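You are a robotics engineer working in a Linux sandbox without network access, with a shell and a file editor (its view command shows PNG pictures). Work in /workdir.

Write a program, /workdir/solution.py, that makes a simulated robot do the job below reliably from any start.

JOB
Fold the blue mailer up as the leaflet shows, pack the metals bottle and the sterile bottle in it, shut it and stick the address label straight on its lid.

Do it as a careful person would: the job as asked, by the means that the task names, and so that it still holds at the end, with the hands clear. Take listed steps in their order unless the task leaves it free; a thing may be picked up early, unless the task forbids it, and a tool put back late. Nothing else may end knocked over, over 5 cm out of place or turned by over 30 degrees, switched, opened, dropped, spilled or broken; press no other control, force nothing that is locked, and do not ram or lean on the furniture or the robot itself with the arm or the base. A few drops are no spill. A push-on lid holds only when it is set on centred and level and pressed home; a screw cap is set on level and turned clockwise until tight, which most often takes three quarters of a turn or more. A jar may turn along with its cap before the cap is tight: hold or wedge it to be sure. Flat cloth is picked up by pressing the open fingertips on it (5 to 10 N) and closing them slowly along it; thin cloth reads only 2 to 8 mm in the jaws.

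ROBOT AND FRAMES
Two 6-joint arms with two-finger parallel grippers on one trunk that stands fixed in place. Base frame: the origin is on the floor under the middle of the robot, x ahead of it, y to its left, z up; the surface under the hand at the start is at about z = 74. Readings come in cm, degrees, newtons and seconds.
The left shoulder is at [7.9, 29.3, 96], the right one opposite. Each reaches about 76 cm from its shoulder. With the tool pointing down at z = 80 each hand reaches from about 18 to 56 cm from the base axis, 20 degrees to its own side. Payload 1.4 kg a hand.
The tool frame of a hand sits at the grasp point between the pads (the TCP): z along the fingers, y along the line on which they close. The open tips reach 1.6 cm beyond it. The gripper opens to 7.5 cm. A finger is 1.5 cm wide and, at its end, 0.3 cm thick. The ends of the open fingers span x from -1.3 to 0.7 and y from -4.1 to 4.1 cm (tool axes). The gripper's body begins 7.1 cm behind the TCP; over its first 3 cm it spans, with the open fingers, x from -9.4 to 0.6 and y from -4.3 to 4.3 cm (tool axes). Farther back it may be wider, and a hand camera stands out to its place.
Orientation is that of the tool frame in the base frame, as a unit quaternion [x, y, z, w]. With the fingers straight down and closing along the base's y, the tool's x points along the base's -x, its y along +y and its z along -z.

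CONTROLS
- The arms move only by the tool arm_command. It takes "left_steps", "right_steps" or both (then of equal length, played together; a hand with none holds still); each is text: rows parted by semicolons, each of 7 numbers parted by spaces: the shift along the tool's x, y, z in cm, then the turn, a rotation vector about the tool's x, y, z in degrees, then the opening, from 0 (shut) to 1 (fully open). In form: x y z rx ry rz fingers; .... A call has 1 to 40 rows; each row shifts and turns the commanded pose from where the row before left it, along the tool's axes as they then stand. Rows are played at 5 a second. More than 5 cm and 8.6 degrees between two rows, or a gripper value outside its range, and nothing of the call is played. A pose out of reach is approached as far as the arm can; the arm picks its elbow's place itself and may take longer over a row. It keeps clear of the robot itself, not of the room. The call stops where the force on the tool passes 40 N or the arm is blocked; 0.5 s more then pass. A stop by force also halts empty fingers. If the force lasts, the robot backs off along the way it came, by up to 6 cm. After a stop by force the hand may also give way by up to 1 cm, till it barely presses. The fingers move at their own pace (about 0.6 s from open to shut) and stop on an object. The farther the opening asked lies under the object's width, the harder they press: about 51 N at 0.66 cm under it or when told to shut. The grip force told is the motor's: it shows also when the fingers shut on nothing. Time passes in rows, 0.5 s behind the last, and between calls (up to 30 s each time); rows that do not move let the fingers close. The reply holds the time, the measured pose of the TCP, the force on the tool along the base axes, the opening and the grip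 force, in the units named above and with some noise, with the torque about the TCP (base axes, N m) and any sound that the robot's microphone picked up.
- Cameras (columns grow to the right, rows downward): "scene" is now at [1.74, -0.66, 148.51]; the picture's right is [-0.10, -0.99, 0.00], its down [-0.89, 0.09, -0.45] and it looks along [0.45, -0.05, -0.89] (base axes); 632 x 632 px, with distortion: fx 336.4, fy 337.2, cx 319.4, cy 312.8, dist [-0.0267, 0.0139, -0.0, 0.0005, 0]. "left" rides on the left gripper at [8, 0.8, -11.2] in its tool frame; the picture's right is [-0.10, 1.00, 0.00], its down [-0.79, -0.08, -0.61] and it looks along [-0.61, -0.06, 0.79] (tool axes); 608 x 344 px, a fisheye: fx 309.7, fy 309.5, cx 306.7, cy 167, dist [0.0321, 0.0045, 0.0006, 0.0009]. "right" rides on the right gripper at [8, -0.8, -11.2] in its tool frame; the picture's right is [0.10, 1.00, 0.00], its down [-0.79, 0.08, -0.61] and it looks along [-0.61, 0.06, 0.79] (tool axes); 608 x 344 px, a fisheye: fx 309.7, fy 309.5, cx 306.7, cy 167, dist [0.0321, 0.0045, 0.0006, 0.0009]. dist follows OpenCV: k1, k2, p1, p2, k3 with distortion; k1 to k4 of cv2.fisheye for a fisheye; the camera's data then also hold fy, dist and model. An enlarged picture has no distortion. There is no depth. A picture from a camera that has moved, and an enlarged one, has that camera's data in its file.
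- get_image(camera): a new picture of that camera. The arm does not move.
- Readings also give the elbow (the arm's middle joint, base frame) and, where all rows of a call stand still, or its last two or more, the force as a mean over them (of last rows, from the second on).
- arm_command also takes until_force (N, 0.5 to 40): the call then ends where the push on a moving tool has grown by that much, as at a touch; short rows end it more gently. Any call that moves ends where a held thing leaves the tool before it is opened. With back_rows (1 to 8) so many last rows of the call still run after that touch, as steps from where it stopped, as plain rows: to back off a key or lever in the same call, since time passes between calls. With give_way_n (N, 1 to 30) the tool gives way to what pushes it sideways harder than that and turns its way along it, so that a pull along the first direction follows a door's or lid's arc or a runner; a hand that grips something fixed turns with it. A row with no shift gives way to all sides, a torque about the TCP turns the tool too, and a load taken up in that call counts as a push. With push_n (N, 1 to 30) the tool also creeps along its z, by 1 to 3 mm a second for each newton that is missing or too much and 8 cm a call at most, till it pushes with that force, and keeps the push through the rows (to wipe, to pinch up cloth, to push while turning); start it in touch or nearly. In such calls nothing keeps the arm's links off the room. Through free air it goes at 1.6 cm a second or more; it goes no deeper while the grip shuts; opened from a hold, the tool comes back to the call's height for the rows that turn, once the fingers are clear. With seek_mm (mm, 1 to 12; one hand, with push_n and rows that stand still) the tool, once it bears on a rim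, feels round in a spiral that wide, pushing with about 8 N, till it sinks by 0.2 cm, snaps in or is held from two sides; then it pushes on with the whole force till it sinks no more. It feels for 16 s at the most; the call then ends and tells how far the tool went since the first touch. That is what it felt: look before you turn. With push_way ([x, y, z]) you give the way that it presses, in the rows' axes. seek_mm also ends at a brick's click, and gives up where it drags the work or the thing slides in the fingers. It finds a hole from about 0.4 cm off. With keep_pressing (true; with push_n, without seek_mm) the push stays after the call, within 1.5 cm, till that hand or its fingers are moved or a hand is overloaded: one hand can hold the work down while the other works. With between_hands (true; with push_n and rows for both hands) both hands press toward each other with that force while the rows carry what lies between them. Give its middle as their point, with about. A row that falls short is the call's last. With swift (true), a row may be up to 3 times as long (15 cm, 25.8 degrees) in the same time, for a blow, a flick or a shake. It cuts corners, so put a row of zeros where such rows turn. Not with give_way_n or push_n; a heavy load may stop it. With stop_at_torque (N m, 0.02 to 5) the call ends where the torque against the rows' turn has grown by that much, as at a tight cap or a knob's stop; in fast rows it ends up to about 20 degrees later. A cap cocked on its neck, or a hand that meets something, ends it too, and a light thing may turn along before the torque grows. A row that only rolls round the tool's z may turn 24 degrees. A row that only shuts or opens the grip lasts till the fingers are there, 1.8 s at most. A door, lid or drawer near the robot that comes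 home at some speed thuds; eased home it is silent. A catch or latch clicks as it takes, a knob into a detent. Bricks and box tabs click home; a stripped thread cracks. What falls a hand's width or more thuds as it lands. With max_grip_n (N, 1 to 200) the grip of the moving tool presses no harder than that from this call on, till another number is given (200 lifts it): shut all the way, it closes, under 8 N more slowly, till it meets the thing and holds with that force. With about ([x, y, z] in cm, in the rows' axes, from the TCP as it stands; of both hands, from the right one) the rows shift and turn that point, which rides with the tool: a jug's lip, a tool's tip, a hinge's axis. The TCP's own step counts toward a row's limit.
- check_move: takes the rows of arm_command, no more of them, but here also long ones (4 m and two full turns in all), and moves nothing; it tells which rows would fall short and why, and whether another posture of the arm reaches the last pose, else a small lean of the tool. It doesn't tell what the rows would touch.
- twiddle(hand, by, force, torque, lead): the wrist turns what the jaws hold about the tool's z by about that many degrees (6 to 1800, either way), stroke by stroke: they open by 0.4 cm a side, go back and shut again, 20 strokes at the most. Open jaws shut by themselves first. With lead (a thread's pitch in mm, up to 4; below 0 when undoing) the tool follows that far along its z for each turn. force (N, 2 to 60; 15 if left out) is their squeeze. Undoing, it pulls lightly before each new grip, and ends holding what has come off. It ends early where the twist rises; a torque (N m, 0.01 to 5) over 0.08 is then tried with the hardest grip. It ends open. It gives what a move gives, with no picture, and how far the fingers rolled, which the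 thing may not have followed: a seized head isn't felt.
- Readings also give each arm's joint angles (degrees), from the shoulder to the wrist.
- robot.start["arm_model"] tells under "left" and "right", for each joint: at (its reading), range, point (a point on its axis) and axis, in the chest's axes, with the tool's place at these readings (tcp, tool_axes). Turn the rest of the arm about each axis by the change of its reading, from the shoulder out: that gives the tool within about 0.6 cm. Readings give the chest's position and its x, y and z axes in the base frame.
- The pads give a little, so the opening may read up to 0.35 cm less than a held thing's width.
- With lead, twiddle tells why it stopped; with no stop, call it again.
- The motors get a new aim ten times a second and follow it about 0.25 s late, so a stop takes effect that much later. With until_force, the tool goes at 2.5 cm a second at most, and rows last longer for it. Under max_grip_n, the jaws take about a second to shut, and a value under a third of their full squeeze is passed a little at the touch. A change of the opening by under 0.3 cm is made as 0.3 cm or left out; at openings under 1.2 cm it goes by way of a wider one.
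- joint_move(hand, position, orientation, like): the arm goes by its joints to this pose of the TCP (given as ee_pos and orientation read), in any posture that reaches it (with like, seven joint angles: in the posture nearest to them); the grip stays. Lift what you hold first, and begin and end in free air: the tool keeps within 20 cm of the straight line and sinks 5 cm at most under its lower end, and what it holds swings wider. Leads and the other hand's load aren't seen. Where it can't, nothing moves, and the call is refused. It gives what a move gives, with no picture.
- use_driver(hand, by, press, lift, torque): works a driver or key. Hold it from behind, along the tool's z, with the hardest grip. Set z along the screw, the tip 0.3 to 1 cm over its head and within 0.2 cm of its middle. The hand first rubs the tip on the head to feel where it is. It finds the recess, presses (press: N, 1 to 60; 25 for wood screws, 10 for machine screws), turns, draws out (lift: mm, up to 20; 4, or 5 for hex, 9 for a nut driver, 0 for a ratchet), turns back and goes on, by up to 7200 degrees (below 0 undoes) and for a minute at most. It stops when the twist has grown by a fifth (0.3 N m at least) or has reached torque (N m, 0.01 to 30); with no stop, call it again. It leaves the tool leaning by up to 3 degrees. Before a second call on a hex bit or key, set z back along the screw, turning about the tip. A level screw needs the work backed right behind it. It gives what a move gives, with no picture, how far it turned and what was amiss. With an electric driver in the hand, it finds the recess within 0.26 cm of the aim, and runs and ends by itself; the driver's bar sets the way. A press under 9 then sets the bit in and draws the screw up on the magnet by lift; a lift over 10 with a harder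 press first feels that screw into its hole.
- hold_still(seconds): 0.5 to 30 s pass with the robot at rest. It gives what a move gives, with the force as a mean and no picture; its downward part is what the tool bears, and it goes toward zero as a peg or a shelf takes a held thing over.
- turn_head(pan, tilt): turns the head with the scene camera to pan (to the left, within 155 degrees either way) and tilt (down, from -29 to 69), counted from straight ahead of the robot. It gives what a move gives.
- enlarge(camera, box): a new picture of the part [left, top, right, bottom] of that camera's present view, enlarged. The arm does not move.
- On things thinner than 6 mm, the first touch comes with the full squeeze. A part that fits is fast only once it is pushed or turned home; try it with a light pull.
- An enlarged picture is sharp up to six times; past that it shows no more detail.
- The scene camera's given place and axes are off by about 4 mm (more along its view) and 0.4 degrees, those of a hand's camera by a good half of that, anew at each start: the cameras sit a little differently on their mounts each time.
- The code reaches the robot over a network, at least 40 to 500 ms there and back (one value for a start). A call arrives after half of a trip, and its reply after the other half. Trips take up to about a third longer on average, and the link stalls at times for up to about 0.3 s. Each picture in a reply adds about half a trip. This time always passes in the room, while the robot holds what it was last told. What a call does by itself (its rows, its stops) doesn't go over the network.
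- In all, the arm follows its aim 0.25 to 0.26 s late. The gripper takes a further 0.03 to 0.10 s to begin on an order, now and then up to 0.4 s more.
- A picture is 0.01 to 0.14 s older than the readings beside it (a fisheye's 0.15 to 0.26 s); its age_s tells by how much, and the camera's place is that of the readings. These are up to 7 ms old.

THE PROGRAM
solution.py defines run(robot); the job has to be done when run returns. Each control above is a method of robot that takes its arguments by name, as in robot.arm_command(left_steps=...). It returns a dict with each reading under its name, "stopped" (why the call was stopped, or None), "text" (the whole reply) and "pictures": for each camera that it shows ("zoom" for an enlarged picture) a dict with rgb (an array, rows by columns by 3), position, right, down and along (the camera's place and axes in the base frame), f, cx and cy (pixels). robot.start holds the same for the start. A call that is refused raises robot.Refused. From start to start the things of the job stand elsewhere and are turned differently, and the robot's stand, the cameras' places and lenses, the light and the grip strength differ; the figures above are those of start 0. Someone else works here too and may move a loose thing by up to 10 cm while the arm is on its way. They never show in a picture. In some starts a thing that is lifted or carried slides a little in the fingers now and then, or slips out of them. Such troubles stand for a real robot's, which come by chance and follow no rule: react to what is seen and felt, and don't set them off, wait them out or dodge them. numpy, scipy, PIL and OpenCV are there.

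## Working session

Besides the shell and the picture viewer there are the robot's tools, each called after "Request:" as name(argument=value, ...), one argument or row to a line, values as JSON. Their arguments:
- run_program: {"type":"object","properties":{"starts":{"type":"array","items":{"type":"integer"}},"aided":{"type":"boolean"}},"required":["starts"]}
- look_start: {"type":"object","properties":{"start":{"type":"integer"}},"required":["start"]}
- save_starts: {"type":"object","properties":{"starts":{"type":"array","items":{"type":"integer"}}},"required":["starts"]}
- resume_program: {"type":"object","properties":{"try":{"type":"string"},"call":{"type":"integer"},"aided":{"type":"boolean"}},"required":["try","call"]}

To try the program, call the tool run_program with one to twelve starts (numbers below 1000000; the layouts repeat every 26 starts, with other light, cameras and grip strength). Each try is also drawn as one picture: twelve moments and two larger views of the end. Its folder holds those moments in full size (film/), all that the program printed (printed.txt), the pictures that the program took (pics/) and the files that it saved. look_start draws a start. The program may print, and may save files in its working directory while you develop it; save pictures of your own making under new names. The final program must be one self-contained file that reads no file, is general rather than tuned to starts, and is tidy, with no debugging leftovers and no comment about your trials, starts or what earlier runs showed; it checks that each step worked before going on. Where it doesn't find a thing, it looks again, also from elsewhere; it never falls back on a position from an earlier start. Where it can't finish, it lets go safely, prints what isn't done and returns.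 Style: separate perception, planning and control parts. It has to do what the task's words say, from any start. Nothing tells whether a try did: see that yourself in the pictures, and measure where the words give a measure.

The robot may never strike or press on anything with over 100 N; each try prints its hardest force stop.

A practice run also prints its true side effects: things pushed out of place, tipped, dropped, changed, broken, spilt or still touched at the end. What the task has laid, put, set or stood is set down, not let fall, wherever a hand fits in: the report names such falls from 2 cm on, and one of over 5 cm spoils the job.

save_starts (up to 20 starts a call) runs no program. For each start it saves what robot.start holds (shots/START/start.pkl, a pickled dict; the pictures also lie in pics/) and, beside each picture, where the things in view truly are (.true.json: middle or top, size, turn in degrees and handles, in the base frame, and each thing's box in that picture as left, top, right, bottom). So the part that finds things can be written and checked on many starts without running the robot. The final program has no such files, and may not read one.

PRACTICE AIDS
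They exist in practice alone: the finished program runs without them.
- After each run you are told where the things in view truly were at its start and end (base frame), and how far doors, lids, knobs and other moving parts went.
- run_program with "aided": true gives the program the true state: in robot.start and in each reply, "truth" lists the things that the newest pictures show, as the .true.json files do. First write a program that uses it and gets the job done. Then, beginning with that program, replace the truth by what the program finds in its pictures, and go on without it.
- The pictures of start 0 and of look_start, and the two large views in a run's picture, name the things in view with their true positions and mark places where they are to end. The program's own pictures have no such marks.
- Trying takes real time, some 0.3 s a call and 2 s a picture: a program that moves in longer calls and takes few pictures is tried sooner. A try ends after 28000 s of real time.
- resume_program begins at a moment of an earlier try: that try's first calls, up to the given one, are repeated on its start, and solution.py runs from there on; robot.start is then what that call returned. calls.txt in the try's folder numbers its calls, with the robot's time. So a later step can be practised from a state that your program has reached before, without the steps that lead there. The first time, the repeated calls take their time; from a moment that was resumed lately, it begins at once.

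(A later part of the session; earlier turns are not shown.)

```bash
cd /workdir && cat p/20_perception.py
```

```text
# ======================================================================================================
# Perception
# ======================================================================================================

class View:
    """A picture and the camera that took it."""

    BLUE = 0.21

    def __init__(self, picture, mount_error=np.zeros(6)):
        self.rgb = picture['rgb']
        self.focal = np.array([picture['f'], picture.get('fy', picture['f'])])
        self.centre = np.array([picture['cx'], picture['cy']])
        self.model, self.dist = picture.get('model'), picture.get('dist')
        axes = np.column_stack([picture['right'], picture['down'], picture['along']])
        self.given = np.array(picture['position'], float), Rotation.from_matrix(axes).as_matrix()
        self.pose = self.corrected(mount_error)
        self.smooth = cv2.GaussianBlur(self.rgb.astype(np.float32), (0, 0), 1.0)
        red, _, blue = self.smooth.transpose(2, 0, 1)
        self.blueness = (blue - red) / (blue + red + 12)
        self.brightness = self.smooth.mean(2)

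    def corrected(self, error):
        """The camera's pose after a shift and a turn along its own axes."""
        position, axes = self.given
        return position + axes @ error[:3], axes @ turn_of(error[3:])

    def project(self, points, pose=None):
        position, axes = pose or self.pose
        local = (np.asarray(points, float) - position) @ axes
        across, depth, k = local[..., :2], local[..., 2:], self.dist
        if self.model == 'fisheye':
            radius = np.linalg.norm(across, axis=-1, keepdims=True) + 1e-9
            angle = np.arctan2(radius, depth)
            flat = across / radius * angle * np.polyval([*k[3::-1], 1], angle ** 2)
        else:
            flat = across / np.maximum(depth, 1e-3)
            if self.model:
                square = np.minimum((flat ** 2).sum(-1, keepdims=True), 4)
                tangential = np.array([k[3], k[2]])
                flat = (flat * (np.polyval([k[4], k[1], k[0], 1], square) + 2 * (flat @ tangential)[..., None])
                        + tangential * square)
        return flat * self.focal + self.centre

    @staticmethod
    def sample(image, pixels, outside=np.nan):
        return map_coordinates(image, [pixels[..., 1], pixels[..., 0]], order=1, cval=outside)

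    def from_above(self, corner, size, step, height=TABLE):
        """The picture on a level plane, indexed by x and y, and the point that each of its pixels shows."""
        x, y = np.meshgrid(*(corner[i] + np.arange(0, size[i], step) for i in (0, 1)), indexing='ij')
        points = np.dstack([x, y, np.full_like(x, height)])
        return cv2.remap(self.smooth, self.project(points).astype(np.float32), None, cv2.INTER_LINEAR), points


class Rim:
    """The points on the mailer's outlines that a camera sees, and the way out of the card at each."""

    STEP = 0.5

    def __init__(self, view, mailer, pose=None, names=PANELS):
        self.view, self.pose = view, pose or view.pose
        parts = [(name, *self._outline(name)) for name in names]
        self.names = np.concatenate([[name] * len(flat) for name, flat, _, _ in parts])
        self.flat, along, self.cut = (np.concatenate([part[i] for part in parts]) for i in (1, 2, 3))
        points = self.points(mailer)
        pixels = view.project(points, self.pose)
        tangent = view.project(self.points(mailer, self.flat + 0.05 * along), self.pose) - pixels
        self.length = np.linalg.norm(tangent, axis=1) + 1e-9
        normal = tangent[:, ::-1] * (1, -1) / self.length[:, None]
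        beyond = self.points(mailer, self.flat + 0.3 * along[:, ::-1] * (1, -1))
        self.normal = normal * np.sign(((view.project(beyond, self.pose) - pixels) * normal).sum(1))[:, None]
        self.length /= np.median(self.length)
        self.pixels = pixels
        inside = np.all((pixels > 3) & (pixels < np.array(view.rgb.shape[1::-1]) - 4), axis=1)
        nearer = mailer.first_hit(self.pose[0], points) < 1 - 0.25 / np.linalg.norm(points - self.pose[0], axis=1)
        self.on_silhouette = np.isinf(mailer.first_hit(self.pose[0], beyond))
        self.keep(inside & ~nearer & (self.length > 0.25))

    @staticmethod
    @functools.cache
    def _outline(name):
        """Points round a flat panel, anticlockwise, with the outline's direction and whether it is a cut edge."""
        corners = np.array(PANELS[name][3], float)
        corners = corners[::int(np.sign(cv2.contourArea(corners.astype(np.float32), oriented=True)))]
        points, along = [], []
        for a, b in zip(corners, np.roll(corners, -1, 0)):
            count = int(np.linalg.norm(b - a) / Rim.STEP)
            points += [a + (b - a) * (i + 0.5) / count for i in range(count)]
            along += [unit(b - a)] * count
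        points, along = np.array(points).reshape(-1, 2), np.array(along).reshape(-1, 2)
        neighbour = panel_at(points + 0.12 * along[:, ::-1] * (1, -1))
        joined = [i for i, other in enumerate(PANELS)
                  if name == PANELS[other][0] or other == PANELS[name][0] or {name, other} == {'base', 'back'}]
        return points, along, ~np.isin(neighbour, joined)

    def keep(self, chosen):
        for field in ('names', 'flat', 'cut', 'length', 'normal', 'pixels', 'on_silhouette'):
            setattr(self, field, getattr(self, field)[chosen])

    def points(self, mailer, flat=None):
        """The points in the base frame, each on that face of the card which is turned to the camera."""
        flat = self.flat if flat is None else flat
        points = np.empty((len(flat), 3))
        for name in set(self.names):
            own = self.names == name
            normal = mailer.axes @ mailer.normal(name)
            points[own] = mailer.placed(name, flat[own])
            points[own] += normal * CARD / 2 * np.sign(normal @ (self.pose[0] - points[own][0]))
        return points

    def match_silhouette(self, reach):
        """Keeps the points of the silhouette near which the blue ends in the picture, and notes where."""
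        self.keep(self.on_silhouette)
        offsets = np.arange(-reach - 3, reach + 3.01, 0.5)
        lines = self.pixels[:, None] + self.normal[:, None] * offsets[:, None]
        blue, bright = (View.sample(image, lines) for image in (self.view.blueness, self.view.brightness))
        fall = np.nan_to_num(blue[:, 4:-8] - blue[:, 8:-4])
        rows, best = np.arange(len(lines)), np.clip(fall.argmax(1), 1, fall.shape[1] - 2)
        before, peak, after = (fall[rows, best + i] for i in (-1, 0, 1))
        fraction = np.clip((before - after) / np.minimum(2 * (before - 2 * peak + after), -1e-6), -1, 1)
        self.pixels = self.pixels + self.normal * (offsets[best + 6] + fraction / 2)[:, None]
        found = ((peak > 0.08) & (blue[rows, best] > View.BLUE) & (blue[rows, best + 12] < View.BLUE)
                 & (bright[rows, best + 12] > bright[rows, best]))
        self.keep(found)
        return found.mean() if len(found) else 0.0

    def misfit(self, points, pose):
        """How many pixels each point lies outside its match."""
        return ((self.view.project(points, pose) - self.pixels) * self.normal).sum(1)


def robust(misfits, scale=1.0):
    """Residuals whose squares grow only slowly for outliers."""
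    return np.sign(misfits) * np.sqrt(np.log1p((misfits / scale) ** 2))


class MailerFinder:
    """Fits the mailer's place and its crease angles to one picture of the head camera.

    Other blue is given as the points on the table's plane that it covers in the picture; these count for nothing.
    """

    def __init__(self, view, other_blue):
        self.view = view
        self.shrink = 1.0
        self.blue = self.counted = None
        self.clear = np.ones(view.blueness.shape, np.uint8)
        for pixel in view.project(other_blue, view.given).astype(int).tolist():
            cv2.circle(self.clear, pixel, int(view.focal[0] / 180) + 1, 0, -1)
        logs = np.log(view.smooth + 8)
        self.gradient = np.dstack([cv2.Sobel(logs, -1, *order, scale=1 / 8) for order in ((1, 0), (0, 1))])

    def _prepare(self, mailer, cell, anywhere=False):
        """Makes a small picture of the blue patches at the mailer, with pixels of about that many cm."""
        distance = np.linalg.norm(mailer.origin - self.view.pose[0])
        self.shrink = min(1.0, distance / self.view.focal[0] / cell)
        blue = cv2.morphologyEx((self.view.blueness > View.BLUE).astype(np.uint8), cv2.MORPH_OPEN, np.ones((3, 3)))
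        outlines, _ = cv2.findContours(cv2.morphologyEx(blue, cv2.MORPH_CLOSE, np.ones((9, 9))), cv2.RETR_EXTERNAL,
                                       cv2.CHAIN_APPROX_SIMPLE)
        drawn = cv2.convexHull(self.view.project(mailer.cloud()).astype(np.int32))
        patches = [line for line in outlines if cv2.contourArea(line) > 15 * (self.view.focal[0] / distance) ** 2
                   and (anywhere or cv2.intersectConvexConvex(drawn, cv2.convexHull(line))[0] > cv2.contourArea(line) / 4)]
        self.blue, self.counted = (cv2.resize(mask.astype(np.float32), None, fx=self.shrink, fy=self.shrink, interpolation=cv2.INTER_AREA)
                                   for mask in (cv2.drawContours(0 * blue, patches, -1, 1, -1) * self.clear, self.clear))

    def silhouette(self, mailer):
        picture = np.zeros(self.blue.shape, np.uint8)
        for name in PANELS:
            corners = (self.view.project(mailer.outline(name)) + 0.5) * self.shrink - 0.5
            cv2.fillPoly(picture, [np.round(corners * 16).astype(np.int32)], 1, shift=4)
        return picture * self.counted

    def overlap(self, mailer):
        drawn = self.silhouette(mailer)
        return np.minimum(drawn, self.blue).sum() / max(1.0, np.maximum(drawn, self.blue).sum())

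    def stray(self, mailer):
        """The share of the blue that lies well outside the mailer; hands that hide some of it add nothing."""
        self._prepare(mailer, 0.3)
        return (self.blue * (1 - cv2.dilate(self.silhouette(mailer), np.ones((9, 9))))).sum() / max(1.0, self.blue.sum())

    def _shifted_onto_blue(self, mailer, reach):
        pad = int(reach * self.shrink * self.view.focal[0] / np.linalg.norm(mailer.origin - self.view.pose[0])) + 1
        fits = cv2.matchTemplate(np.pad(self.blue, pad), self.silhouette(mailer), cv2.TM_CCORR)
        shift = (np.array(cv2.minMaxLoc(fits)[3]) - pad) / self.shrink
        pixels = self.view.project(mailer.origin + np.array([0 * X, X, Y]))
        move = np.linalg.solve((pixels[1:] - pixels[0]).T, shift)
        return mailer.moved(*(mailer.origin[:2] + move), mailer.yaw)

    def search(self, guess, reach, turn):
        """The place within that reach and turn of a guess where the mailer covers the blue best."""
        self._prepare(guess, 0.6, anywhere=True)
        turned = [guess.moved(*guess.origin[:2], guess.yaw + change) for change in np.arange(-turn, turn + 1, 6)]
        found = [self._shifted_onto_blue(self._shifted_onto_blue(mailer, reach), 3) for mailer in turned]
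        return max(found, key=self.overlap)

    def _edge_support(self, mailer, names):
        """How well the cut edges of some panels lie on edges of the picture, in cm of length."""
        rim = Rim(self.view, mailer, names=names)
        rim.keep(rim.cut)
        spots = rim.pixels[:, None] + rim.normal[:, None] * np.arange(-2, 2.1)[:, None]
        columns, rows = np.round(spots).astype(int).transpose(2, 0, 1)
        gradient = self.gradient[rows, columns].reshape(*rows.shape, 2, 3)
        across = np.linalg.norm(np.einsum('nkic,ni->nkc', gradient, rim.normal), axis=2)
        strength = across ** 3 / ((gradient ** 2).sum((2, 3)) + 1e-9)
        return ((np.clip(strength.max(1, initial=0) / 0.06, 0, 1) - 0.4) * np.minimum(rim.length, 1)).sum() * Rim.STEP

    def scan(self, mailer, name, angles):
        """The mailer with that one of the angles at a crease which explains the picture best."""
        carried = [other for other in PANELS if name in lineage(other)]
        area = (np.linalg.norm(mailer.origin - self.view.pose[0]) / self.view.focal[0] / self.shrink) ** 2

        def worth(state):
            wrong = np.abs(self.silhouette(state) - self.blue).sum() * area
            return self._edge_support(state, carried) - wrong - abs(state.angles[name] - mailer.angles[name]) / 100

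        return max((mailer.folded({name: angle}) for angle in angles), key=worth)

    def refine(self, mailer, spreads, reaches=(8, 4, 3)):
        """Moves the silhouette onto the picture's; spreads tells which creases may turn, and about how far."""
        names, first = list(spreads), mailer
        spread = np.array([5, 5, 20, *spreads.values()], float)

        def state(values):
            return Mailer(*(first.origin[:2] + values[:2]), first.yaw + values[2],
                          first.angles | {name: first.angles[name] + change for name, change in zip(names, values[3:])})

        values = np.zeros(len(spread))
        for reach in reaches:
            rim = Rim(self.view, state(values))
            rim.match_silhouette(reach)
            values = least_squares(lambda v: np.r_[robust(rim.misfit(rim.points(state(v)), None), reach / 3), v / spread],
                                   values, x_scale=spread, max_nfev=6).x
        return state(values)

    def fit(self, guess, ranges, locked=()):
        """The mailer as the picture shows it, and how well it fits; ranges gives the angles that creases may have."""
        def scanned(mailer, step):
            self._prepare(mailer, 0.2)
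            for name, (low, high) in ranges.items():
                mailer = self.scan(mailer, name, np.r_[mailer.angles[name], np.arange(low, high + 1, step)])
            return mailer

        spreads = {name: 3.0 for name, angle in guess.angles.items() if angle and name not in locked} | dict.fromkeys(ranges, 8.0)
        self._prepare(guess, 0.2)
        mailer = self.refine(scanned(guess, 6), spreads)
        if self.overlap(mailer) < 0.95:
            moved = self.refine(scanned(self.search(guess, 14, 60), 6), spreads)
            mailer = max(mailer, moved, key=self.overlap)
        mailer = scanned(mailer, 3)
        refined = self.refine(mailer, spreads)
        if self.overlap(refined) > self.overlap(mailer) - 0.02:
            mailer = refined
        return mailer, self.overlap(mailer)


def fit_lid(view, mailer):
    """The mailer with the angles of lid and tuck flap that a hand camera's picture from the side shows."""
    shrink, reach = 0.5, 7
    weights = np.where(view.blueness > View.BLUE, 1, -1).astype(np.float32)
    weights[115:, :235] = weights[115:, 375:] = weights[255:] = 0
    weights = np.pad(cv2.resize(weights, None, fx=shrink, fy=shrink, interpolation=cv2.INTER_AREA), reach)

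    def worth(state):
        drawn = np.zeros(np.subtract(weights.shape, 2 * reach), np.uint8)
        for name in PANELS:
            cv2.fillPoly(drawn, [np.round(view.project(state.outline(name)) * shrink * 16).astype(np.int32)], 1, shift=4)
        return cv2.matchTemplate(weights, drawn.astype(np.float32), cv2.TM_CCORR).max()

    def best(lids, tucks):
        return max((mailer.folded({'lid': lid, 'tuck': tuck}) for lid, tuck in grid(lids, tucks)), key=worth)

    rough = best(np.arange(-18, 91, 6), np.arange(0, 100, 12)).angles
    return best(rough['lid'] + np.arange(-4.5, 5, 1.5), rough['tuck'] + np.arange(-12, 13, 3))


class Sighting:
    """A hand camera's picture of the flat blank, with the state of the arm that held the camera."""

    def __init__(self, view, arm):
        self.view, self.hand, self.chain = view, arm.hand, arm.chain
        self.q, self.sense, self.load = arm.q.copy(), arm.sense.copy(), arm.chain.load(arm.q)
        (tcp, axes), (position, camera) = arm.reading, view.given
        self.mount = (position - tcp) @ axes, axes.T @ camera
        self.rim = None

    def camera(self, errors):
        tcp, axes = self.chain.pose(self.q + errors.slack(self.load, self.sense))
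        return tcp + errors.base + axes @ (self.mount[0] + errors.shift), axes @ errors.turn @ self.mount[1]

    def match(self, blank, errors):
        """Finds the blank's outline in the picture; tells whether that worked."""
        position, axes = self.camera(errors)

        def pose(change):
            return position + change[:3], axes @ turn_of(change[3:])

        rim = Rim(self.view, blank, (position, axes))
        rim.keep(rim.on_silhouette)
        if len(rim.names) < 40:
            return False
        points = rim.points(blank)
        blue = cv2.GaussianBlur((self.view.blueness > View.BLUE).astype(np.float32), (0, 0), 4)

        def contrast(change):
            pixels = self.view.project(points, pose(change))
            return np.nansum(View.sample(blue, pixels - 6 * rim.normal) - View.sample(blue, pixels + 6 * rim.normal))

        change = max((np.array([0, 0, 0, *turn]) for turn in itertools.product(range(-9, 10), range(-9, 10), (-5, 0, 5))),
                     key=contrast)
        for reach in (16, 10, 6, 3):
            rim = Rim(self.view, blank, pose(change))
            share = rim.match_silhouette(reach)
            points = rim.points(blank)
            change = least_squares(lambda c: np.r_[robust(rim.misfit(points, pose(c)), reach / 4), c / (1, 1, 1, 6, 6, 6)],
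                                   change).x
        self.rim = rim
        return len(points) >= 40 and share > 0.45 and np.median(np.abs(rim.misfit(points, pose(change)))) < 0.7


def fit_arm(blank, sightings):
    """The arm's errors that fit its pictures of the flat blank best, and each picture's misfit in pixels."""
    points = [sighting.rim.points(blank) for sighting in sightings]

    def misfits(values):
        errors = Errors(values)
        return [sighting.rim.misfit(seen, sighting.camera(errors)) for sighting, seen in zip(sightings, points)]

    values = Errors.USUAL
    for scale in (20.0, 5.0, 1.5):
        values = least_squares(lambda v: np.r_[robust(np.concatenate(misfits(v)), scale) / 3, (v - Errors.USUAL) / Errors.SPREAD],
                               values, x_scale=Errors.SPREAD, max_nfev=10).x
    return Errors(values), [np.median(np.abs(misfit)) for misfit in misfits(values)]


def fit_head(view, blank):
    """The head camera's error on its mount, as the known shape of the flat blank shows it."""
    spread = np.array([.35, .35, .6, .35, .35, .35, 2, 2, 3])
    rim = Rim(view, blank)
    rim.match_silhouette(5)
    places = blank.local(rim.points(blank))

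    def misfit(values):
        mailer = blank.moved(*(np.r_[blank.origin[:2], blank.yaw] + values[6:]))
        return np.r_[robust(rim.misfit(mailer.world(places), view.corrected(values[:6])), 1.5) / 3, values / spread]

    return least_squares(misfit, np.zeros(9), x_scale=spread).x[:6]


def table_edge(view):
    """How far ahead the table's near edge is: coming from the table, the first line on which the colour changes."""
    picture, points = view.from_above((13, -40), (35, 80), 0.25)
    colour = np.log(picture + 8)
    bare = (colour[..., 2] - colour[..., 0] < View.BLUE) & (picture.min(2) > 0)
    change = np.abs(colour[3:] - colour[:-3]).max(2)
    change = np.array([np.percentile(line[seen], 35) if seen.any() else 0 for line, seen in zip(change, bare[3:] & bare[:-3])])
    farthest = np.flatnonzero(change > min(0.06, change.max() / 2)).max()
    row = max(range(max(0, farthest - 4), farthest + 1), key=lambda i: change[i])
    return points[row + 1, 0, 0]


def table_colour(view):
    """The logarithm of the bare table's colour."""
    picture = view.from_above((38, -50), (24, 100), 1)[0].reshape(-1, 3)
    picture = picture[picture[:, 2] < 1.4 * picture[:, 0]]
    return np.log(np.median(picture[picture[:, 1] > 0.7 * np.percentile(picture[:, 1], 70)], axis=0) + 8)


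def find_leaflet(view):
    """Points on the table's plane along the foot of the leaflet, a white board that leans back, and behind its blue figures."""
    picture, points = view.from_above((48, -35), (62, 95), 0.4)
    red, green, blue = (np.log(picture + 8) - table_colour(view)).transpose(2, 0, 1)
    white = ((red - green > 0.025) & (red + 4 * (red - green) > 0.22)).astype(np.uint8)
    white = cv2.morphologyEx(cv2.morphologyEx(white, cv2.MORPH_CLOSE, np.ones((3, 3))), cv2.MORPH_OPEN, np.ones((3, 3)))
    board = np.zeros_like(white)
    for outline in cv2.findContours(white, cv2.RETR_EXTERNAL, cv2.CHAIN_APPROX_SIMPLE)[0]:
        patch = cv2.morphologyEx(cv2.drawContours(0 * white, [outline], -1, 1, -1), cv2.MORPH_CLOSE, np.ones((1, 41)))
        if patch[blue - red > 0.4].sum() > 30:
            board |= patch
    feet = [points[column.argmax(), i] for i, column in enumerate(board.T) if i % 5 == 0 and column.any()]
    return np.reshape(feet, (-1, 3)), points[(board > 0) & (blue - red > 0.3)]


def outline_marks(image, weight, half_width, ends, height, margins):
    """Marks for a level rectangle that is higher in an image than what lies round it."""
    marks = []
    for margin, sign in itertools.product(margins, (1, -1)):
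        us = np.linspace(0.4 - half_width, half_width - 0.4, int(3 * half_width))
        vs = np.linspace(ends[0] + 0.4, ends[1] - 0.4, int(1.5 * (ends[1] - ends[0])))
        inset = sign * margin
        points = np.vstack([grid((inset - half_width, half_width - inset), vs, [height]),
                            grid(us, (ends[0] + inset, ends[1] - inset), [height])])
        marks.append((image, sign * weight / len(margins), points))
    return marks


def fit_marks(view, marks, guess, reach, turn):
    """The frame near a guess in which marks fit a picture best, and how well they do.

    Each mark is an image, a weight and places in the frame; it scores the image's mean over these places.
    """
    def worth(poses):
        turns, origins = np.exp(1j * np.radians(poses[:, 2:])), poses[:, :2] @ [[1], [1j]]
        total = 0
        for image, weight, places in marks:
            flat = origins + turns * (places[:, :2] @ [1, 1j])
            points = np.dstack([flat.real, flat.imag, np.broadcast_to(TABLE + places[:, 2], flat.shape)])
            total += weight * View.sample(image, view.project(points), 0).mean(1)
        return total

    shifts, turns = np.arange(-reach, reach + 0.01, 0.5), np.arange(-turn, turn + 0.01, 10)
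    poses = guess.pose + grid(shifts, shifts, turns)
    for size, kept in ((0.45, 16), (0.2, 3), (0.08, 1)):
        changes = grid(*[np.linspace(-size, size, 7)] * 3) * (1, 1, 20)
        poses = (poses[worth(poses).argsort()[-kept:], None] + changes).reshape(-1, 3)
    worths = worth(poses)
    return Frame(*poses[worths.argmax()]), worths.max()


def tint(picture, channel):
    """How much one colour channel stands out over the other two, from 0 to 1."""
    colour = np.log(picture + 8)
    return np.clip((colour[..., channel] - np.delete(colour, channel, -1).max(-1) - 0.08) / 0.15, 0, 1)


CAP_CHANNEL = {'metals bottle': 0, 'sterile bottle': 1}


def spot_bottles(view, name):
    """Roughly where a bottle may be, likeliest first: patches that have the colour of its cap."""
    picture, points = view.from_above((14, -60), (66, 120), 0.3, TABLE + 2.5)
    strength = cv2.GaussianBlur(tint(picture, CAP_CHANNEL[name]), (0, 0), 3)
    while strength.max() > 0.2:
        point = points.reshape(-1, 3)[strength.argmax()]
        yield Frame(*point[:2], 0)
        strength[np.linalg.norm(points - point, axis=2) < 6] = 0


def fit_bottle(view, name, guess, reach=4.0, turn=180):
    """The frame of a lying bottle, with v toward its cap; None if the picture doesn't show it there."""
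    colour, bright = tint(view.smooth, CAP_CHANNEL[name]), np.log(view.brightness + 8)
    marks = [(colour, 1.0, grid((-.8, 0, .8), (2.5, 2.9, 3.3), [2.8])),
             (colour, 0.6, grid((-1.1, -.4, .4, 1.1), (.6, 1.1), [BOTTLE])),
             (colour, -1.5, grid((-1.3, 0, 1.3), (-3, -2, -1, 0), [BOTTLE])),
             (colour, -0.5, grid((-1.9, 1.9), (.5, 1.2, 2.9), [BOTTLE])),
             *outline_marks(bright, 1.5, 1.6, (-3.45, 1.55), BOTTLE, (0.2, 0.45))]
    frame, worth = fit_marks(view, marks, guess, reach, turn)
    return frame if worth > 0.9 else None


def spot_labels(view, edge):
    """Roughly where the label may be, likeliest first: white patches that jut out over the edge of a dark block."""
    picture, points = view.from_above((edge, -65), (60, 130), 0.5, TABLE + FEEDER_TOP)
    red, _, blue = (np.log(picture + 8) - table_colour(view)).transpose(2, 0, 1).astype(np.float32)
    light = np.clip(red, -0.3, 0.2)
    dark = np.clip(-red, 0, 0.5) * (blue - red < 0.4) * (picture.min(2) > 0)
    around = grid(*[np.arange(-12, 12.1, 0.5)] * 2)

    def mean(image, part):
        return cv2.filter2D(image, -1, (part / part.sum()).reshape(49, 49), borderType=cv2.BORDER_CONSTANT)

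    def worth(yaw):
        u, v = (around @ rot(Z, yaw)[:2, :2]).T
        beside = (abs(u) > 3.4) & (abs(u) < 5.5) & (v > -0.5) & (v < 4)
        feeder = [mean(dark, part) for part in (beside & (u > 0), beside & (u < 0), (abs(u) < 5.5) & (v > 4.6) & (v < 9.5))]
        return np.min(feeder, axis=0) + mean(light, (abs(u) < 2.6) & (abs(v) < 3.8))

    yaws = np.arange(0, 360, 10)
    worths = np.array([worth(yaw) for yaw in yaws])
    while worths.max() > 0.25:
        turn, *cell = np.unravel_index(worths.argmax(), worths.shape)
        yield Frame(*points[tuple(cell)][:2], yaws[turn])
        worths[:, np.linalg.norm(points - points[tuple(cell)], axis=2) < 8] = 0


def fit_label(view, guess, height, slope=0.0, reach=2.0, turn=20):
    """The frame of the label near a guess; None if the picture doesn't show it there.

    A label in the hand slopes down along its v, and only the middle parts of its long edges count.
    """
    light = np.log(view.smooth[..., 0] + 8)
    marks = [(image, weight, places[np.abs(places[:, 1]) < (2.5 if slope else 5)] @ rot(X, slope) + height * Z)
             for image, weight, places in outline_marks(light, 1, 2.83, (-4.05, 4.05), 0, (0.06, 0.15, 0.4))]
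    frame, _ = fit_marks(view, marks, guess, reach, turn)
    inside, outside = (View.sample(light, view.project(frame.world(places)), 0) for _, _, places in marks[2::3])
    return frame if np.mean(inside - outside > 0.1) > 0.8 else None
```

```bash
cd /workdir && sed -n 362,640p p/30_planning.py; cat ed.py
```

```text
# ---- Folding ----

def rest_after(angle):
    """The angle to which a crease springs back after it was bent so far."""
    return max(0.0, 0.55 * angle - 3.7)


SHUT_FINGERS = np.array([(x, side * (0.22 + 0.177 * depth), -depth) for depth in np.arange(0, 3.01, 0.05)
                         for x in (0.6, -0.6 - 0.93 * depth) for side in (-1, 1)])


def behind_panel(state, name, spot, axes):
    """Where shut fingertips are, level with a flat spot of a panel, when the fingers touch it from outside."""
    _, _, away, outline = PANELS[name]
    turn = state.frame(name)[0]
    points = SHUT_FINGERS @ axes.T @ turn
    under = points[:, :2] @ away <= max(0.1, *(np.array(outline) - spot) @ away)
    return state.on(name, *spot, -CARD / 2 - points[under, 2].max())


def crease_torque(name, angle, rest):
    """N cm that bend a crease on from its rest: it springs as far as it was bent before, and then it yields."""
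    _, crease, away, outline = PANELS[name]
    points = np.array(outline)
    length = np.ptp(points[np.abs((points - crease) @ away) < 0.05] @ (away[1], away[0]))
    return 0.013 * length * (18 + 0.35 * angle) * np.clip((angle - rest) / max(12, 0.82 * rest + 6.7), 0, 1)


@dataclasses.dataclass
class Fold:
    """How shut fingers push a panel round its crease while the other hand, at its pin, holds the mailer down.

    Each key holds the panel's angle, the flat place (u, v) that is touched, and the tool's attitude. Before and after
    are shifts from the first and the last aim. Each u is counted toward the pushing hand's own side.
    """

    panel: str
    keys: list
    before: list
    after: list
    pin: object = base_pin
    force: float = 24
    lead: int = 3
    speed: float = 1.2
    braced: bool = False

    def name(self, hand):
        return self.panel if self.panel in PANELS else f'{hand} {self.panel}'

    def in_reach(self, chain, mailer, hand):
        """This fold, with the least change of each key's attitude that keeps the arm from its limits."""
        changes = sorted(itertools.product((0, -8, 8, -16), range(-15, 31, 5), (0, -15, 15)),
                         key=lambda change: np.linalg.norm(np.multiply(change, (1, 1, 0.6))))
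        name, keys = self.name(hand), []
        for angle, u, v, *lean in self.keys:
            place = mailer.folded({name: angle}).on(name, SIDE[hand] * u, v, -0.6)
            change = max(changes, key=lambda c: min(8, room(chain, mailer.aim(place, attitude(hand, *np.add(lean, c))))))
            keys.append((angle, u, v, *np.add(lean, change)))
        return dataclasses.replace(self, keys=keys)

    def aims(self, mailer, hand):
        """Aims that lead to the panel, push it round, let it come back gently, and lead away."""
        name, keys = self.name(hand), np.array(self.keys, float)
        _, crease, away, _ = PANELS[name]
        now, last = mailer.angles[name], keys[-1, 0]

        def aim(angle, torque):
            u, v, *lean = [np.interp(angle, keys[:, 0], column) for column in keys[:, 1:].T]
            state, axes, spot = mailer.folded({name: angle}), attitude(hand, *lean), np.array([SIDE[hand] * u, v])
            place = behind_panel(state, name, spot, axes)
            place[2] = max(place[2], standoff(axes, Z) + 0.35)
            return mailer.aim(place, axes, 0, torque / ((spot - crease) @ away) * state.normal(name))

        rest, binding = max(rest_after(last), now), 18 * (name in ('front', 'back'))
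        forth = [aim(a, crease_torque(name, a, now) + np.interp(a, (126, 148), (0, binding)))
                 for a in np.r_[np.arange(min(keys[0, 0], now - 3), last - 2, 6), last]]
        back = [aim(a, 0.7 * crease_torque(name, a, rest)) for a in np.arange(last - 6, min(rest - 8, last - 7), -6)]
        return shifted(mailer, hand, forth[0], self.before), forth, back, shifted(mailer, hand, back[-1], self.after)

    def needs(self, mailer, hand):
        before, forth, _, after = self.aims(mailer.resting_on('base'), hand)
        return {hand: [before[-1], *forth[::5], forth[-1], after[-1]],
                OTHER[hand]: [self.pin(mailer, OTHER[hand]).but(push=-self.force * Z)]}


BACK_UP = Fold('back', [(8, 11.3, 16, 55, 15, 0), (30, 10, 15.5, 55, 10, 0), (50, 8, 14.5, 55, 0, 0), (80, 7, 12, 58, -10, 0),
                        (108, 6.5, 10.5, 55, -10, 0)],
               [(4, 0, 8), (4, 0, 0)], [(2, 1, -0.5), (10, 1, 0)], flat_pin(1, -2.3, 4.5, 38, 20), 20, 2, 1)
FRONT_OVER = Fold('front', [(8, 5.5, -10.1, 20, 25, 90), (45, 5.5, -9.6, 25, 25, 90), (72, 5.5, -9.2, 30, 24, 88),
                            (96, 5.5, -8.5, 32, 18, 85), (130, 5.5, -8.5, 35, 5, 80), (164, 5.5, -8.9, 35, 0, 75)],
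                  [(0, -1.8, 9), (0, -1.8, 1), (0, -1.8, 0)], [(0, -1.5, 0), (3, -1.5, 8)], flat_pin(3, 2.2, 4, 35), 20, 2, 0.8)
BACK_OVER = Fold('back', [(44, 7.5, 14.5, 55, 0, 0), (80, 6.5, 13, 58, -10, 0), (110, 6.5, 11.5, 55, -10, 0),
                          (134, 6.5, 9.6, 50, -10, 0), (154, 6.5, 9.2, 45, -10, 0)],
                 [(8, 0, 8), (8, 0, 0)], [(2, 1, 0), (11, 1, 3)], flat_pin(16.2, 0, 7.5, 38), 30, 2, 1)
BACK_EAR = Fold('back ear', [(-38, 13.4, 7.2, 50, 10, 0), (0, 13, 7.2, 50, 5, 0), (35, 13, 7.2, 50, 5, -15),
                             (70, 13, 7.2, 50, 20, -30), (105, 13, 7.2, 50, 40, -45), (150, 13, 7.2, 42, 50, -60)],
                [(7, 0, 10), (4, 0, 2)], [(3, 0, 2), (8, 0, 9)])
FRONT_EAR = Fold('front ear', [(-50, 13, -7.4, 20, 25, 50), (0, 13, -7.4, 25, 30, 45), (35, 13, -7.4, 32, 32, 45),
                               (70, 13, -7.4, 40, 30, 35), (105, 13, -7.4, 45, 22, 40), (150, 13, -7.5, 46, 8, 58)],
                 [(0, -3, 10), (-0.5, -2.2, 0.5)], [(3, 0, 2), (8, 0, 9)])
TUCK = Fold('tuck', [(-30, -1, 23.7, 55, -10, 0), (40, -1, 23.7, 55, -10, 0), (80, -1, 23.5, 52, -5, 0), (110, -1, 23.2, 48, 4, 0)],
            [(4, 2, 5), (0, 0, 0)], [(4, 1, 5)], lead=4, braced=True)


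FRONT_ON_TABLE = 11.9


class Prising:
    """Lifts the edge of a flat flap: one finger stands just behind its crease, the other takes the edge up."""

    def __init__(self, mailer, hand, flap):
        side = SIDE[hand]
        self.mailer, self.hand = mailer, hand
        crease, self.outward, self.width, self.upright, behind, squeeze, self.press, self.grip = {
            'front': ((side * 2.8, -5.3, 0), -Y, 5.0, attitude(hand, 10, 0, 90), 1.4, 0.5, 26, 16),
            'back': ((side * 11.0, 5.3, 0), Y, 4.8, attitude(hand, 0, 0, 90), 1.4, 0.5, 24, 14),
            'back ear': ((side * 9.35, 7.3, 0), side * X, 4.95, attitude(hand, 0, 20, 0), 1.2, 0.7, 20, 12),
        }[flap]
        self.foot = crease - behind * self.outward + Z * (CARD + standoff(self.upright, Z))
        self.span, self.shut = self.width + behind, self.width - squeeze

    def aim(self, tilt, spread=0.0, height=0.0, press=0.0, gap=None, load=0.5):
        """Spread is the room between the edge and the outer finger; load is that finger's share of the press."""
        lift, span = rot(np.cross(self.outward, Z), tilt), self.span + spread
        aim = self.mailer.aim(self.foot + height * Z + lift @ self.outward * span / 2, lift @ self.upright,
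                              span if gap is None else gap, -press * Z)
        aim.twist = np.cross(self.mailer.axes @ lift @ self.outward * span * (load - 0.5), aim.push)
        return aim

    def needs(self, top):
        return {self.hand: [self.aim(-1, 0.6), self.aim(top / 2), self.aim(top)]}


class SideWall:
    """Rolls one side wall over its ears and locks it, with the hand of that side.

    The other hand holds the mailer by its front wall, and tilts it to let the fingers under the flat flap.
    """

    TILT = 9

    def __init__(self, mailer, hand):
        self.mailer, self.hand, self.side = mailer, hand, SIDE[hand]

    def _leading(self, keys):
        """Each key holds the place (u, v, w) of the finger that leads the flap, the lean, the gap and the push."""
        return [by_finger(self.mailer, (self.side * u, v, w), across(self.hand, lean, np.interp(lean, (0, 68), (28, 22))), gap,
                          -self.side * X, (-self.side * inward, 0, up)) for u, v, w, lean, gap, inward, up in keys]

    def wedge(self):
        """Shut fingers go under the flap and push the outer wall up against the ears."""
        keys = [(23, 1.4, 0, 0), (17.2, 1.3, 0, 0), (16.2, 1.3, 0.6, 0.4), (15.2, 1.3, 0.8, 0.6), (14.3, 1.5, 1.5, 1.5),
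                (13.5, 2, 1.5, 1.5), (12.6, 2.6, 1, 1), (11.6, 3.3, 1.2, 0.7), (10.7, 3.8, 1.4, 0.3)]
        return self._leading([(u, 0.5, w, 58, 0, inward, up) for u, w, inward, up in keys])

    def roll(self):
        """The leading finger bears close to the two top creases and draws away from them, so that both get bent."""
        return self._leading([(14, 0.5, 6.9, 56, 4.5, 0, 0), (10.6, 0.3, 6.5, 56, 3, 1, 0), (9.5, 0, 6.6, 56, 3.4, 2, 0),
                              (8.5, -0.3, 6.7, 56, 3.8, 3, -1), (7.6, -0.6, 6.3, 56, 4.2, 2, -2), (7, -1, 5.2, 42, 3.9, 2, -3),
                              (7, -1, 3.7, 26, 3.35, 1, -3), (7.6, -1, 2.6, 13, 2.45, 1, -3), (8.4, -1, 2, -3, 1.6, 0.5, -3)])

    def rocked(self, lean, twist=0.0):
        """Shut jaws on the doubled wall. Leaned out they draw the inner wall up; leaned in they draw its tabs down."""
        axes = across(self.hand, lean)
        aim = self.mailer.aim(np.array([self.side * 9.3, -1.7, 3.3]) + 1.5 * axes[:, 2], axes, 0, -12 * Z)
        aim.twist = self.mailer.way(0, self.side * twist, 0)
        return aim

    def needs(self):
        other = OTHER[self.hand]
        return {self.hand: self.wedge()[::3] + self.roll()[::2] + [self.rocked(-18).but(-2 * X)],
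                other: [on_front_wall(self.mailer, other, 0, tilt) for tilt in (0, self.TILT)]}


def astride_lid(mailer, hand, out, before, gap, push=(0, 0, 0)):
    """Jaws that come from the side; the front fingertip is so far out from the wing's crease and before the lid."""
    lean = mailer.angles['back'] + mailer.angles['lid'] - 90
    place = mailer.on('lid', SIDE[hand] * (8.76 + out), 16, before)
    axes = rot(X, lean) @ attitude(hand, np.interp(out, (-1, 2), (72, 62)), 0, 90)
    return by_finger(mailer, place, axes, gap, -Y, push)


def beside_lid(mailer, hand):
    """Where open jaws are just clear of a flat wing, on their way to the lid."""
    return astride_lid(mailer, hand, 5, 3, 6).but(3 * Z)


def wing_wrap(mailer, hand, radius=2.2):
    """Aims on which the front finger takes a wing round its crease till the jaws could pinch it to the lid."""
    aims = [astride_lid(mailer, hand, 2.4, -behind, 5.5) for behind in (3.4, 2.7, 2, 1.4, 0.7)]
    for angle in range(0, 141, 14):
        normal = mailer.folded({hand + ' wing': angle}).normal(hand + ' wing')
        force = crease_torque(hand + ' wing', angle, 0) / np.interp(angle, (30, 80), (radius, 1.3 * radius))
        gap = np.interp(angle, (100, 140), (5.5, 2.6))
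        aims.append(astride_lid(mailer, hand, radius * cos(angle), radius * sin(angle), gap, force * normal))
    return aims


def lid_flap_needs(mailer, hand):
    """The aims for the two wings, and for the tuck flap if this hand folds it."""
    needs = {each: [beside_lid(mailer, each), *wing_wrap(mailer, each)[::5]] for each in HANDS}
    return needs | {hand: needs[hand] + TUCK.needs(mailer, hand)[hand]}


def side_view(mailer, hand):
    """A place from which the hand's camera looks along the lid's crease."""
    return mailer.aim((SIDE[hand] * 22, 0, 17), attitude(hand, 54, 0, 90), JAW)


BACKSTOP_APPROACH = [(8, 3, 3), (0, 1, 1.2), (0, 0, 1)]


def backstop(mailer, hand):
    """Open jaws flat against the back wall, with the lower fingertip standing on the table."""
    return by_finger(mailer, (SIDE[hand] * 3.5, 6.0, 0.25), attitude(hand, 60), 5, -Z)


class Shutting:
    """The fingertips straddle the tuck flap's crease, lead the flap in behind the front wall and press the lid home."""

    ALONG = 4.3
    LEAN = 30

    def __init__(self, mailer, hand):
        self.mailer, self.hand, self.u = mailer, hand, -SIDE[hand] * self.ALONG
        self.lid, self.tuck = mailer.angles['lid'] + mailer.angles['back'] - 90, min(66, mailer.angles['tuck'])

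    def _state(self, lid, tuck):
        return self.mailer.folded({'lid': lid + 90 - self.mailer.angles['back'], 'tuck': tuck})

    def _straddling(self, lid, tuck, front_off=0.0, rear_off=0.0, share=0.0):
        """The fingers are so far off the tuck flap and the lid; the hand gives a share of the push that bends the flap."""
        state = self._state(lid, tuck)
        front, normal = state.on('tuck', self.u, 23.4, -0.2 - front_off), state.normal('lid')
        levers = [np.cross(X, front - state.on(name, *PANELS[name][1]))[1:] for name in ('lid', 'tuck')]
        torques = [crease_torque(name, state.angles[name], self.mailer.angles[name]) for name in ('lid', 'tuck')]
        back, up = np.linalg.solve(levers, torques)
        tilt = max(np.interp(lid, (0, 45), (20, 10)), lid - 42)
        rear = state.on('lid', self.u, 17, -0.2 - rear_off)
        gap = np.clip((rear - front) @ normal / (rot(X, tilt) @ Y @ normal), 2.5, 5.5)
        return by_finger(self.mailer, front, attitude(self.hand, self.LEAN, tilt, 90), gap, -Y, (0, share * back, up))

    def bending(self):
        """With the jaws close about the tuck flap's crease, the fingers have the lever to bend the lid for the first time."""
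        def aim(lid, off=0.0, load=0.0):
            state = self._state(lid, self.tuck + 8 * load)
            push = load * np.array([0, -np.interp(lid, (0, 25), (1, 0)), -np.interp(lid, (0, 25, 60), (4.5, 3, 1.5))])
            return by_finger(self.mailer, state.on('tuck', 0, 22.3, -0.3 - off), attitude(self.hand, self.LEAN, 0, 90), 3, -Y, push)

        forth = [aim(lid, 0, 1) for lid in np.linspace(self.lid + 4, 64, 8)]
        return [aim(self.lid, 1.5).but(4 * Z), aim(self.lid, 1.5)], forth, [aim(52, 0, 0.5), aim(40), aim(30, 1), aim(30, 1).but(5 * Z)]

    def approach(self):
        near = self._straddling(self.lid, self.tuck, 2, 1)
        return [near.but(3 * Z), near]

    def leading(self):
        """Stretches of aims: the front finger bends the tuck flap, the jaws take it and the lid as a wedge and bring it down."""
        lid, tuck = self.lid, self.tuck
        keys = np.array([(lid, tuck, 0, 1, 1), (max(20, lid + 2), tuck + 6, 0, 1, 1), (max(42, lid + 2), tuck + 14, 0, 1, 1),
                         (48, 85, 0, 1, 0.9), (50, 100, 0, 0.5, 0.8), (52, 120, 0, 0, 0.5),
                         (59, 120, 0, 0, 0.1), (66, 120, 0, 0, 0), (73, 120, 0, 0, 0)])
        return [[self._straddling(*key) for key in np.linspace(a, b, 4)[1:]] for a, b in zip(keys, keys[1:])]

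    def pressing(self):
        """The rear finger stays on the lid while the front one lets the tuck flap go."""
        keys = [(74, 13, 3.8, 2.5), (78, 3, 5.5, 4), (85, 2, 7.5, 6), (90, 0, 7.5, 7), (91, 0, 7.5, 10)]
        return [by_finger(self.mailer, self._state(lid, 90).on('lid', self.u, 17.3, -0.3), attitude(self.hand, self.LEAN, tilt, 90),
                          gap, Y, -down * Z) for lid, tilt, gap, down in keys]

    def needs(self):
        other = OTHER[self.hand]
        stop = backstop(self.mailer, other)
        return {self.hand: self.approach() + [aims[-1] for aims in self.leading()[1::2]] + self.pressing()[-1:],
                other: [stop, *shifted(self.mailer, other, stop, [(5, 2, 2)])]}


def sub(f,a,b,n=1):
    f={'g':'p/10_geometry.py','v':'p/20_perception.py','p':'p/30_planning.py','c':'p/40_control.py','s':'p/45_scene.py','h':'p/48_hands.py','j':'p/50_job.py','d':'dev.py'}.get(f,f)
    s=open(f).read(); assert s.count(a)==n or (n==0 and a in s),(f,s.count(a),a); open(f,'w').write(s.replace(a,b))
```

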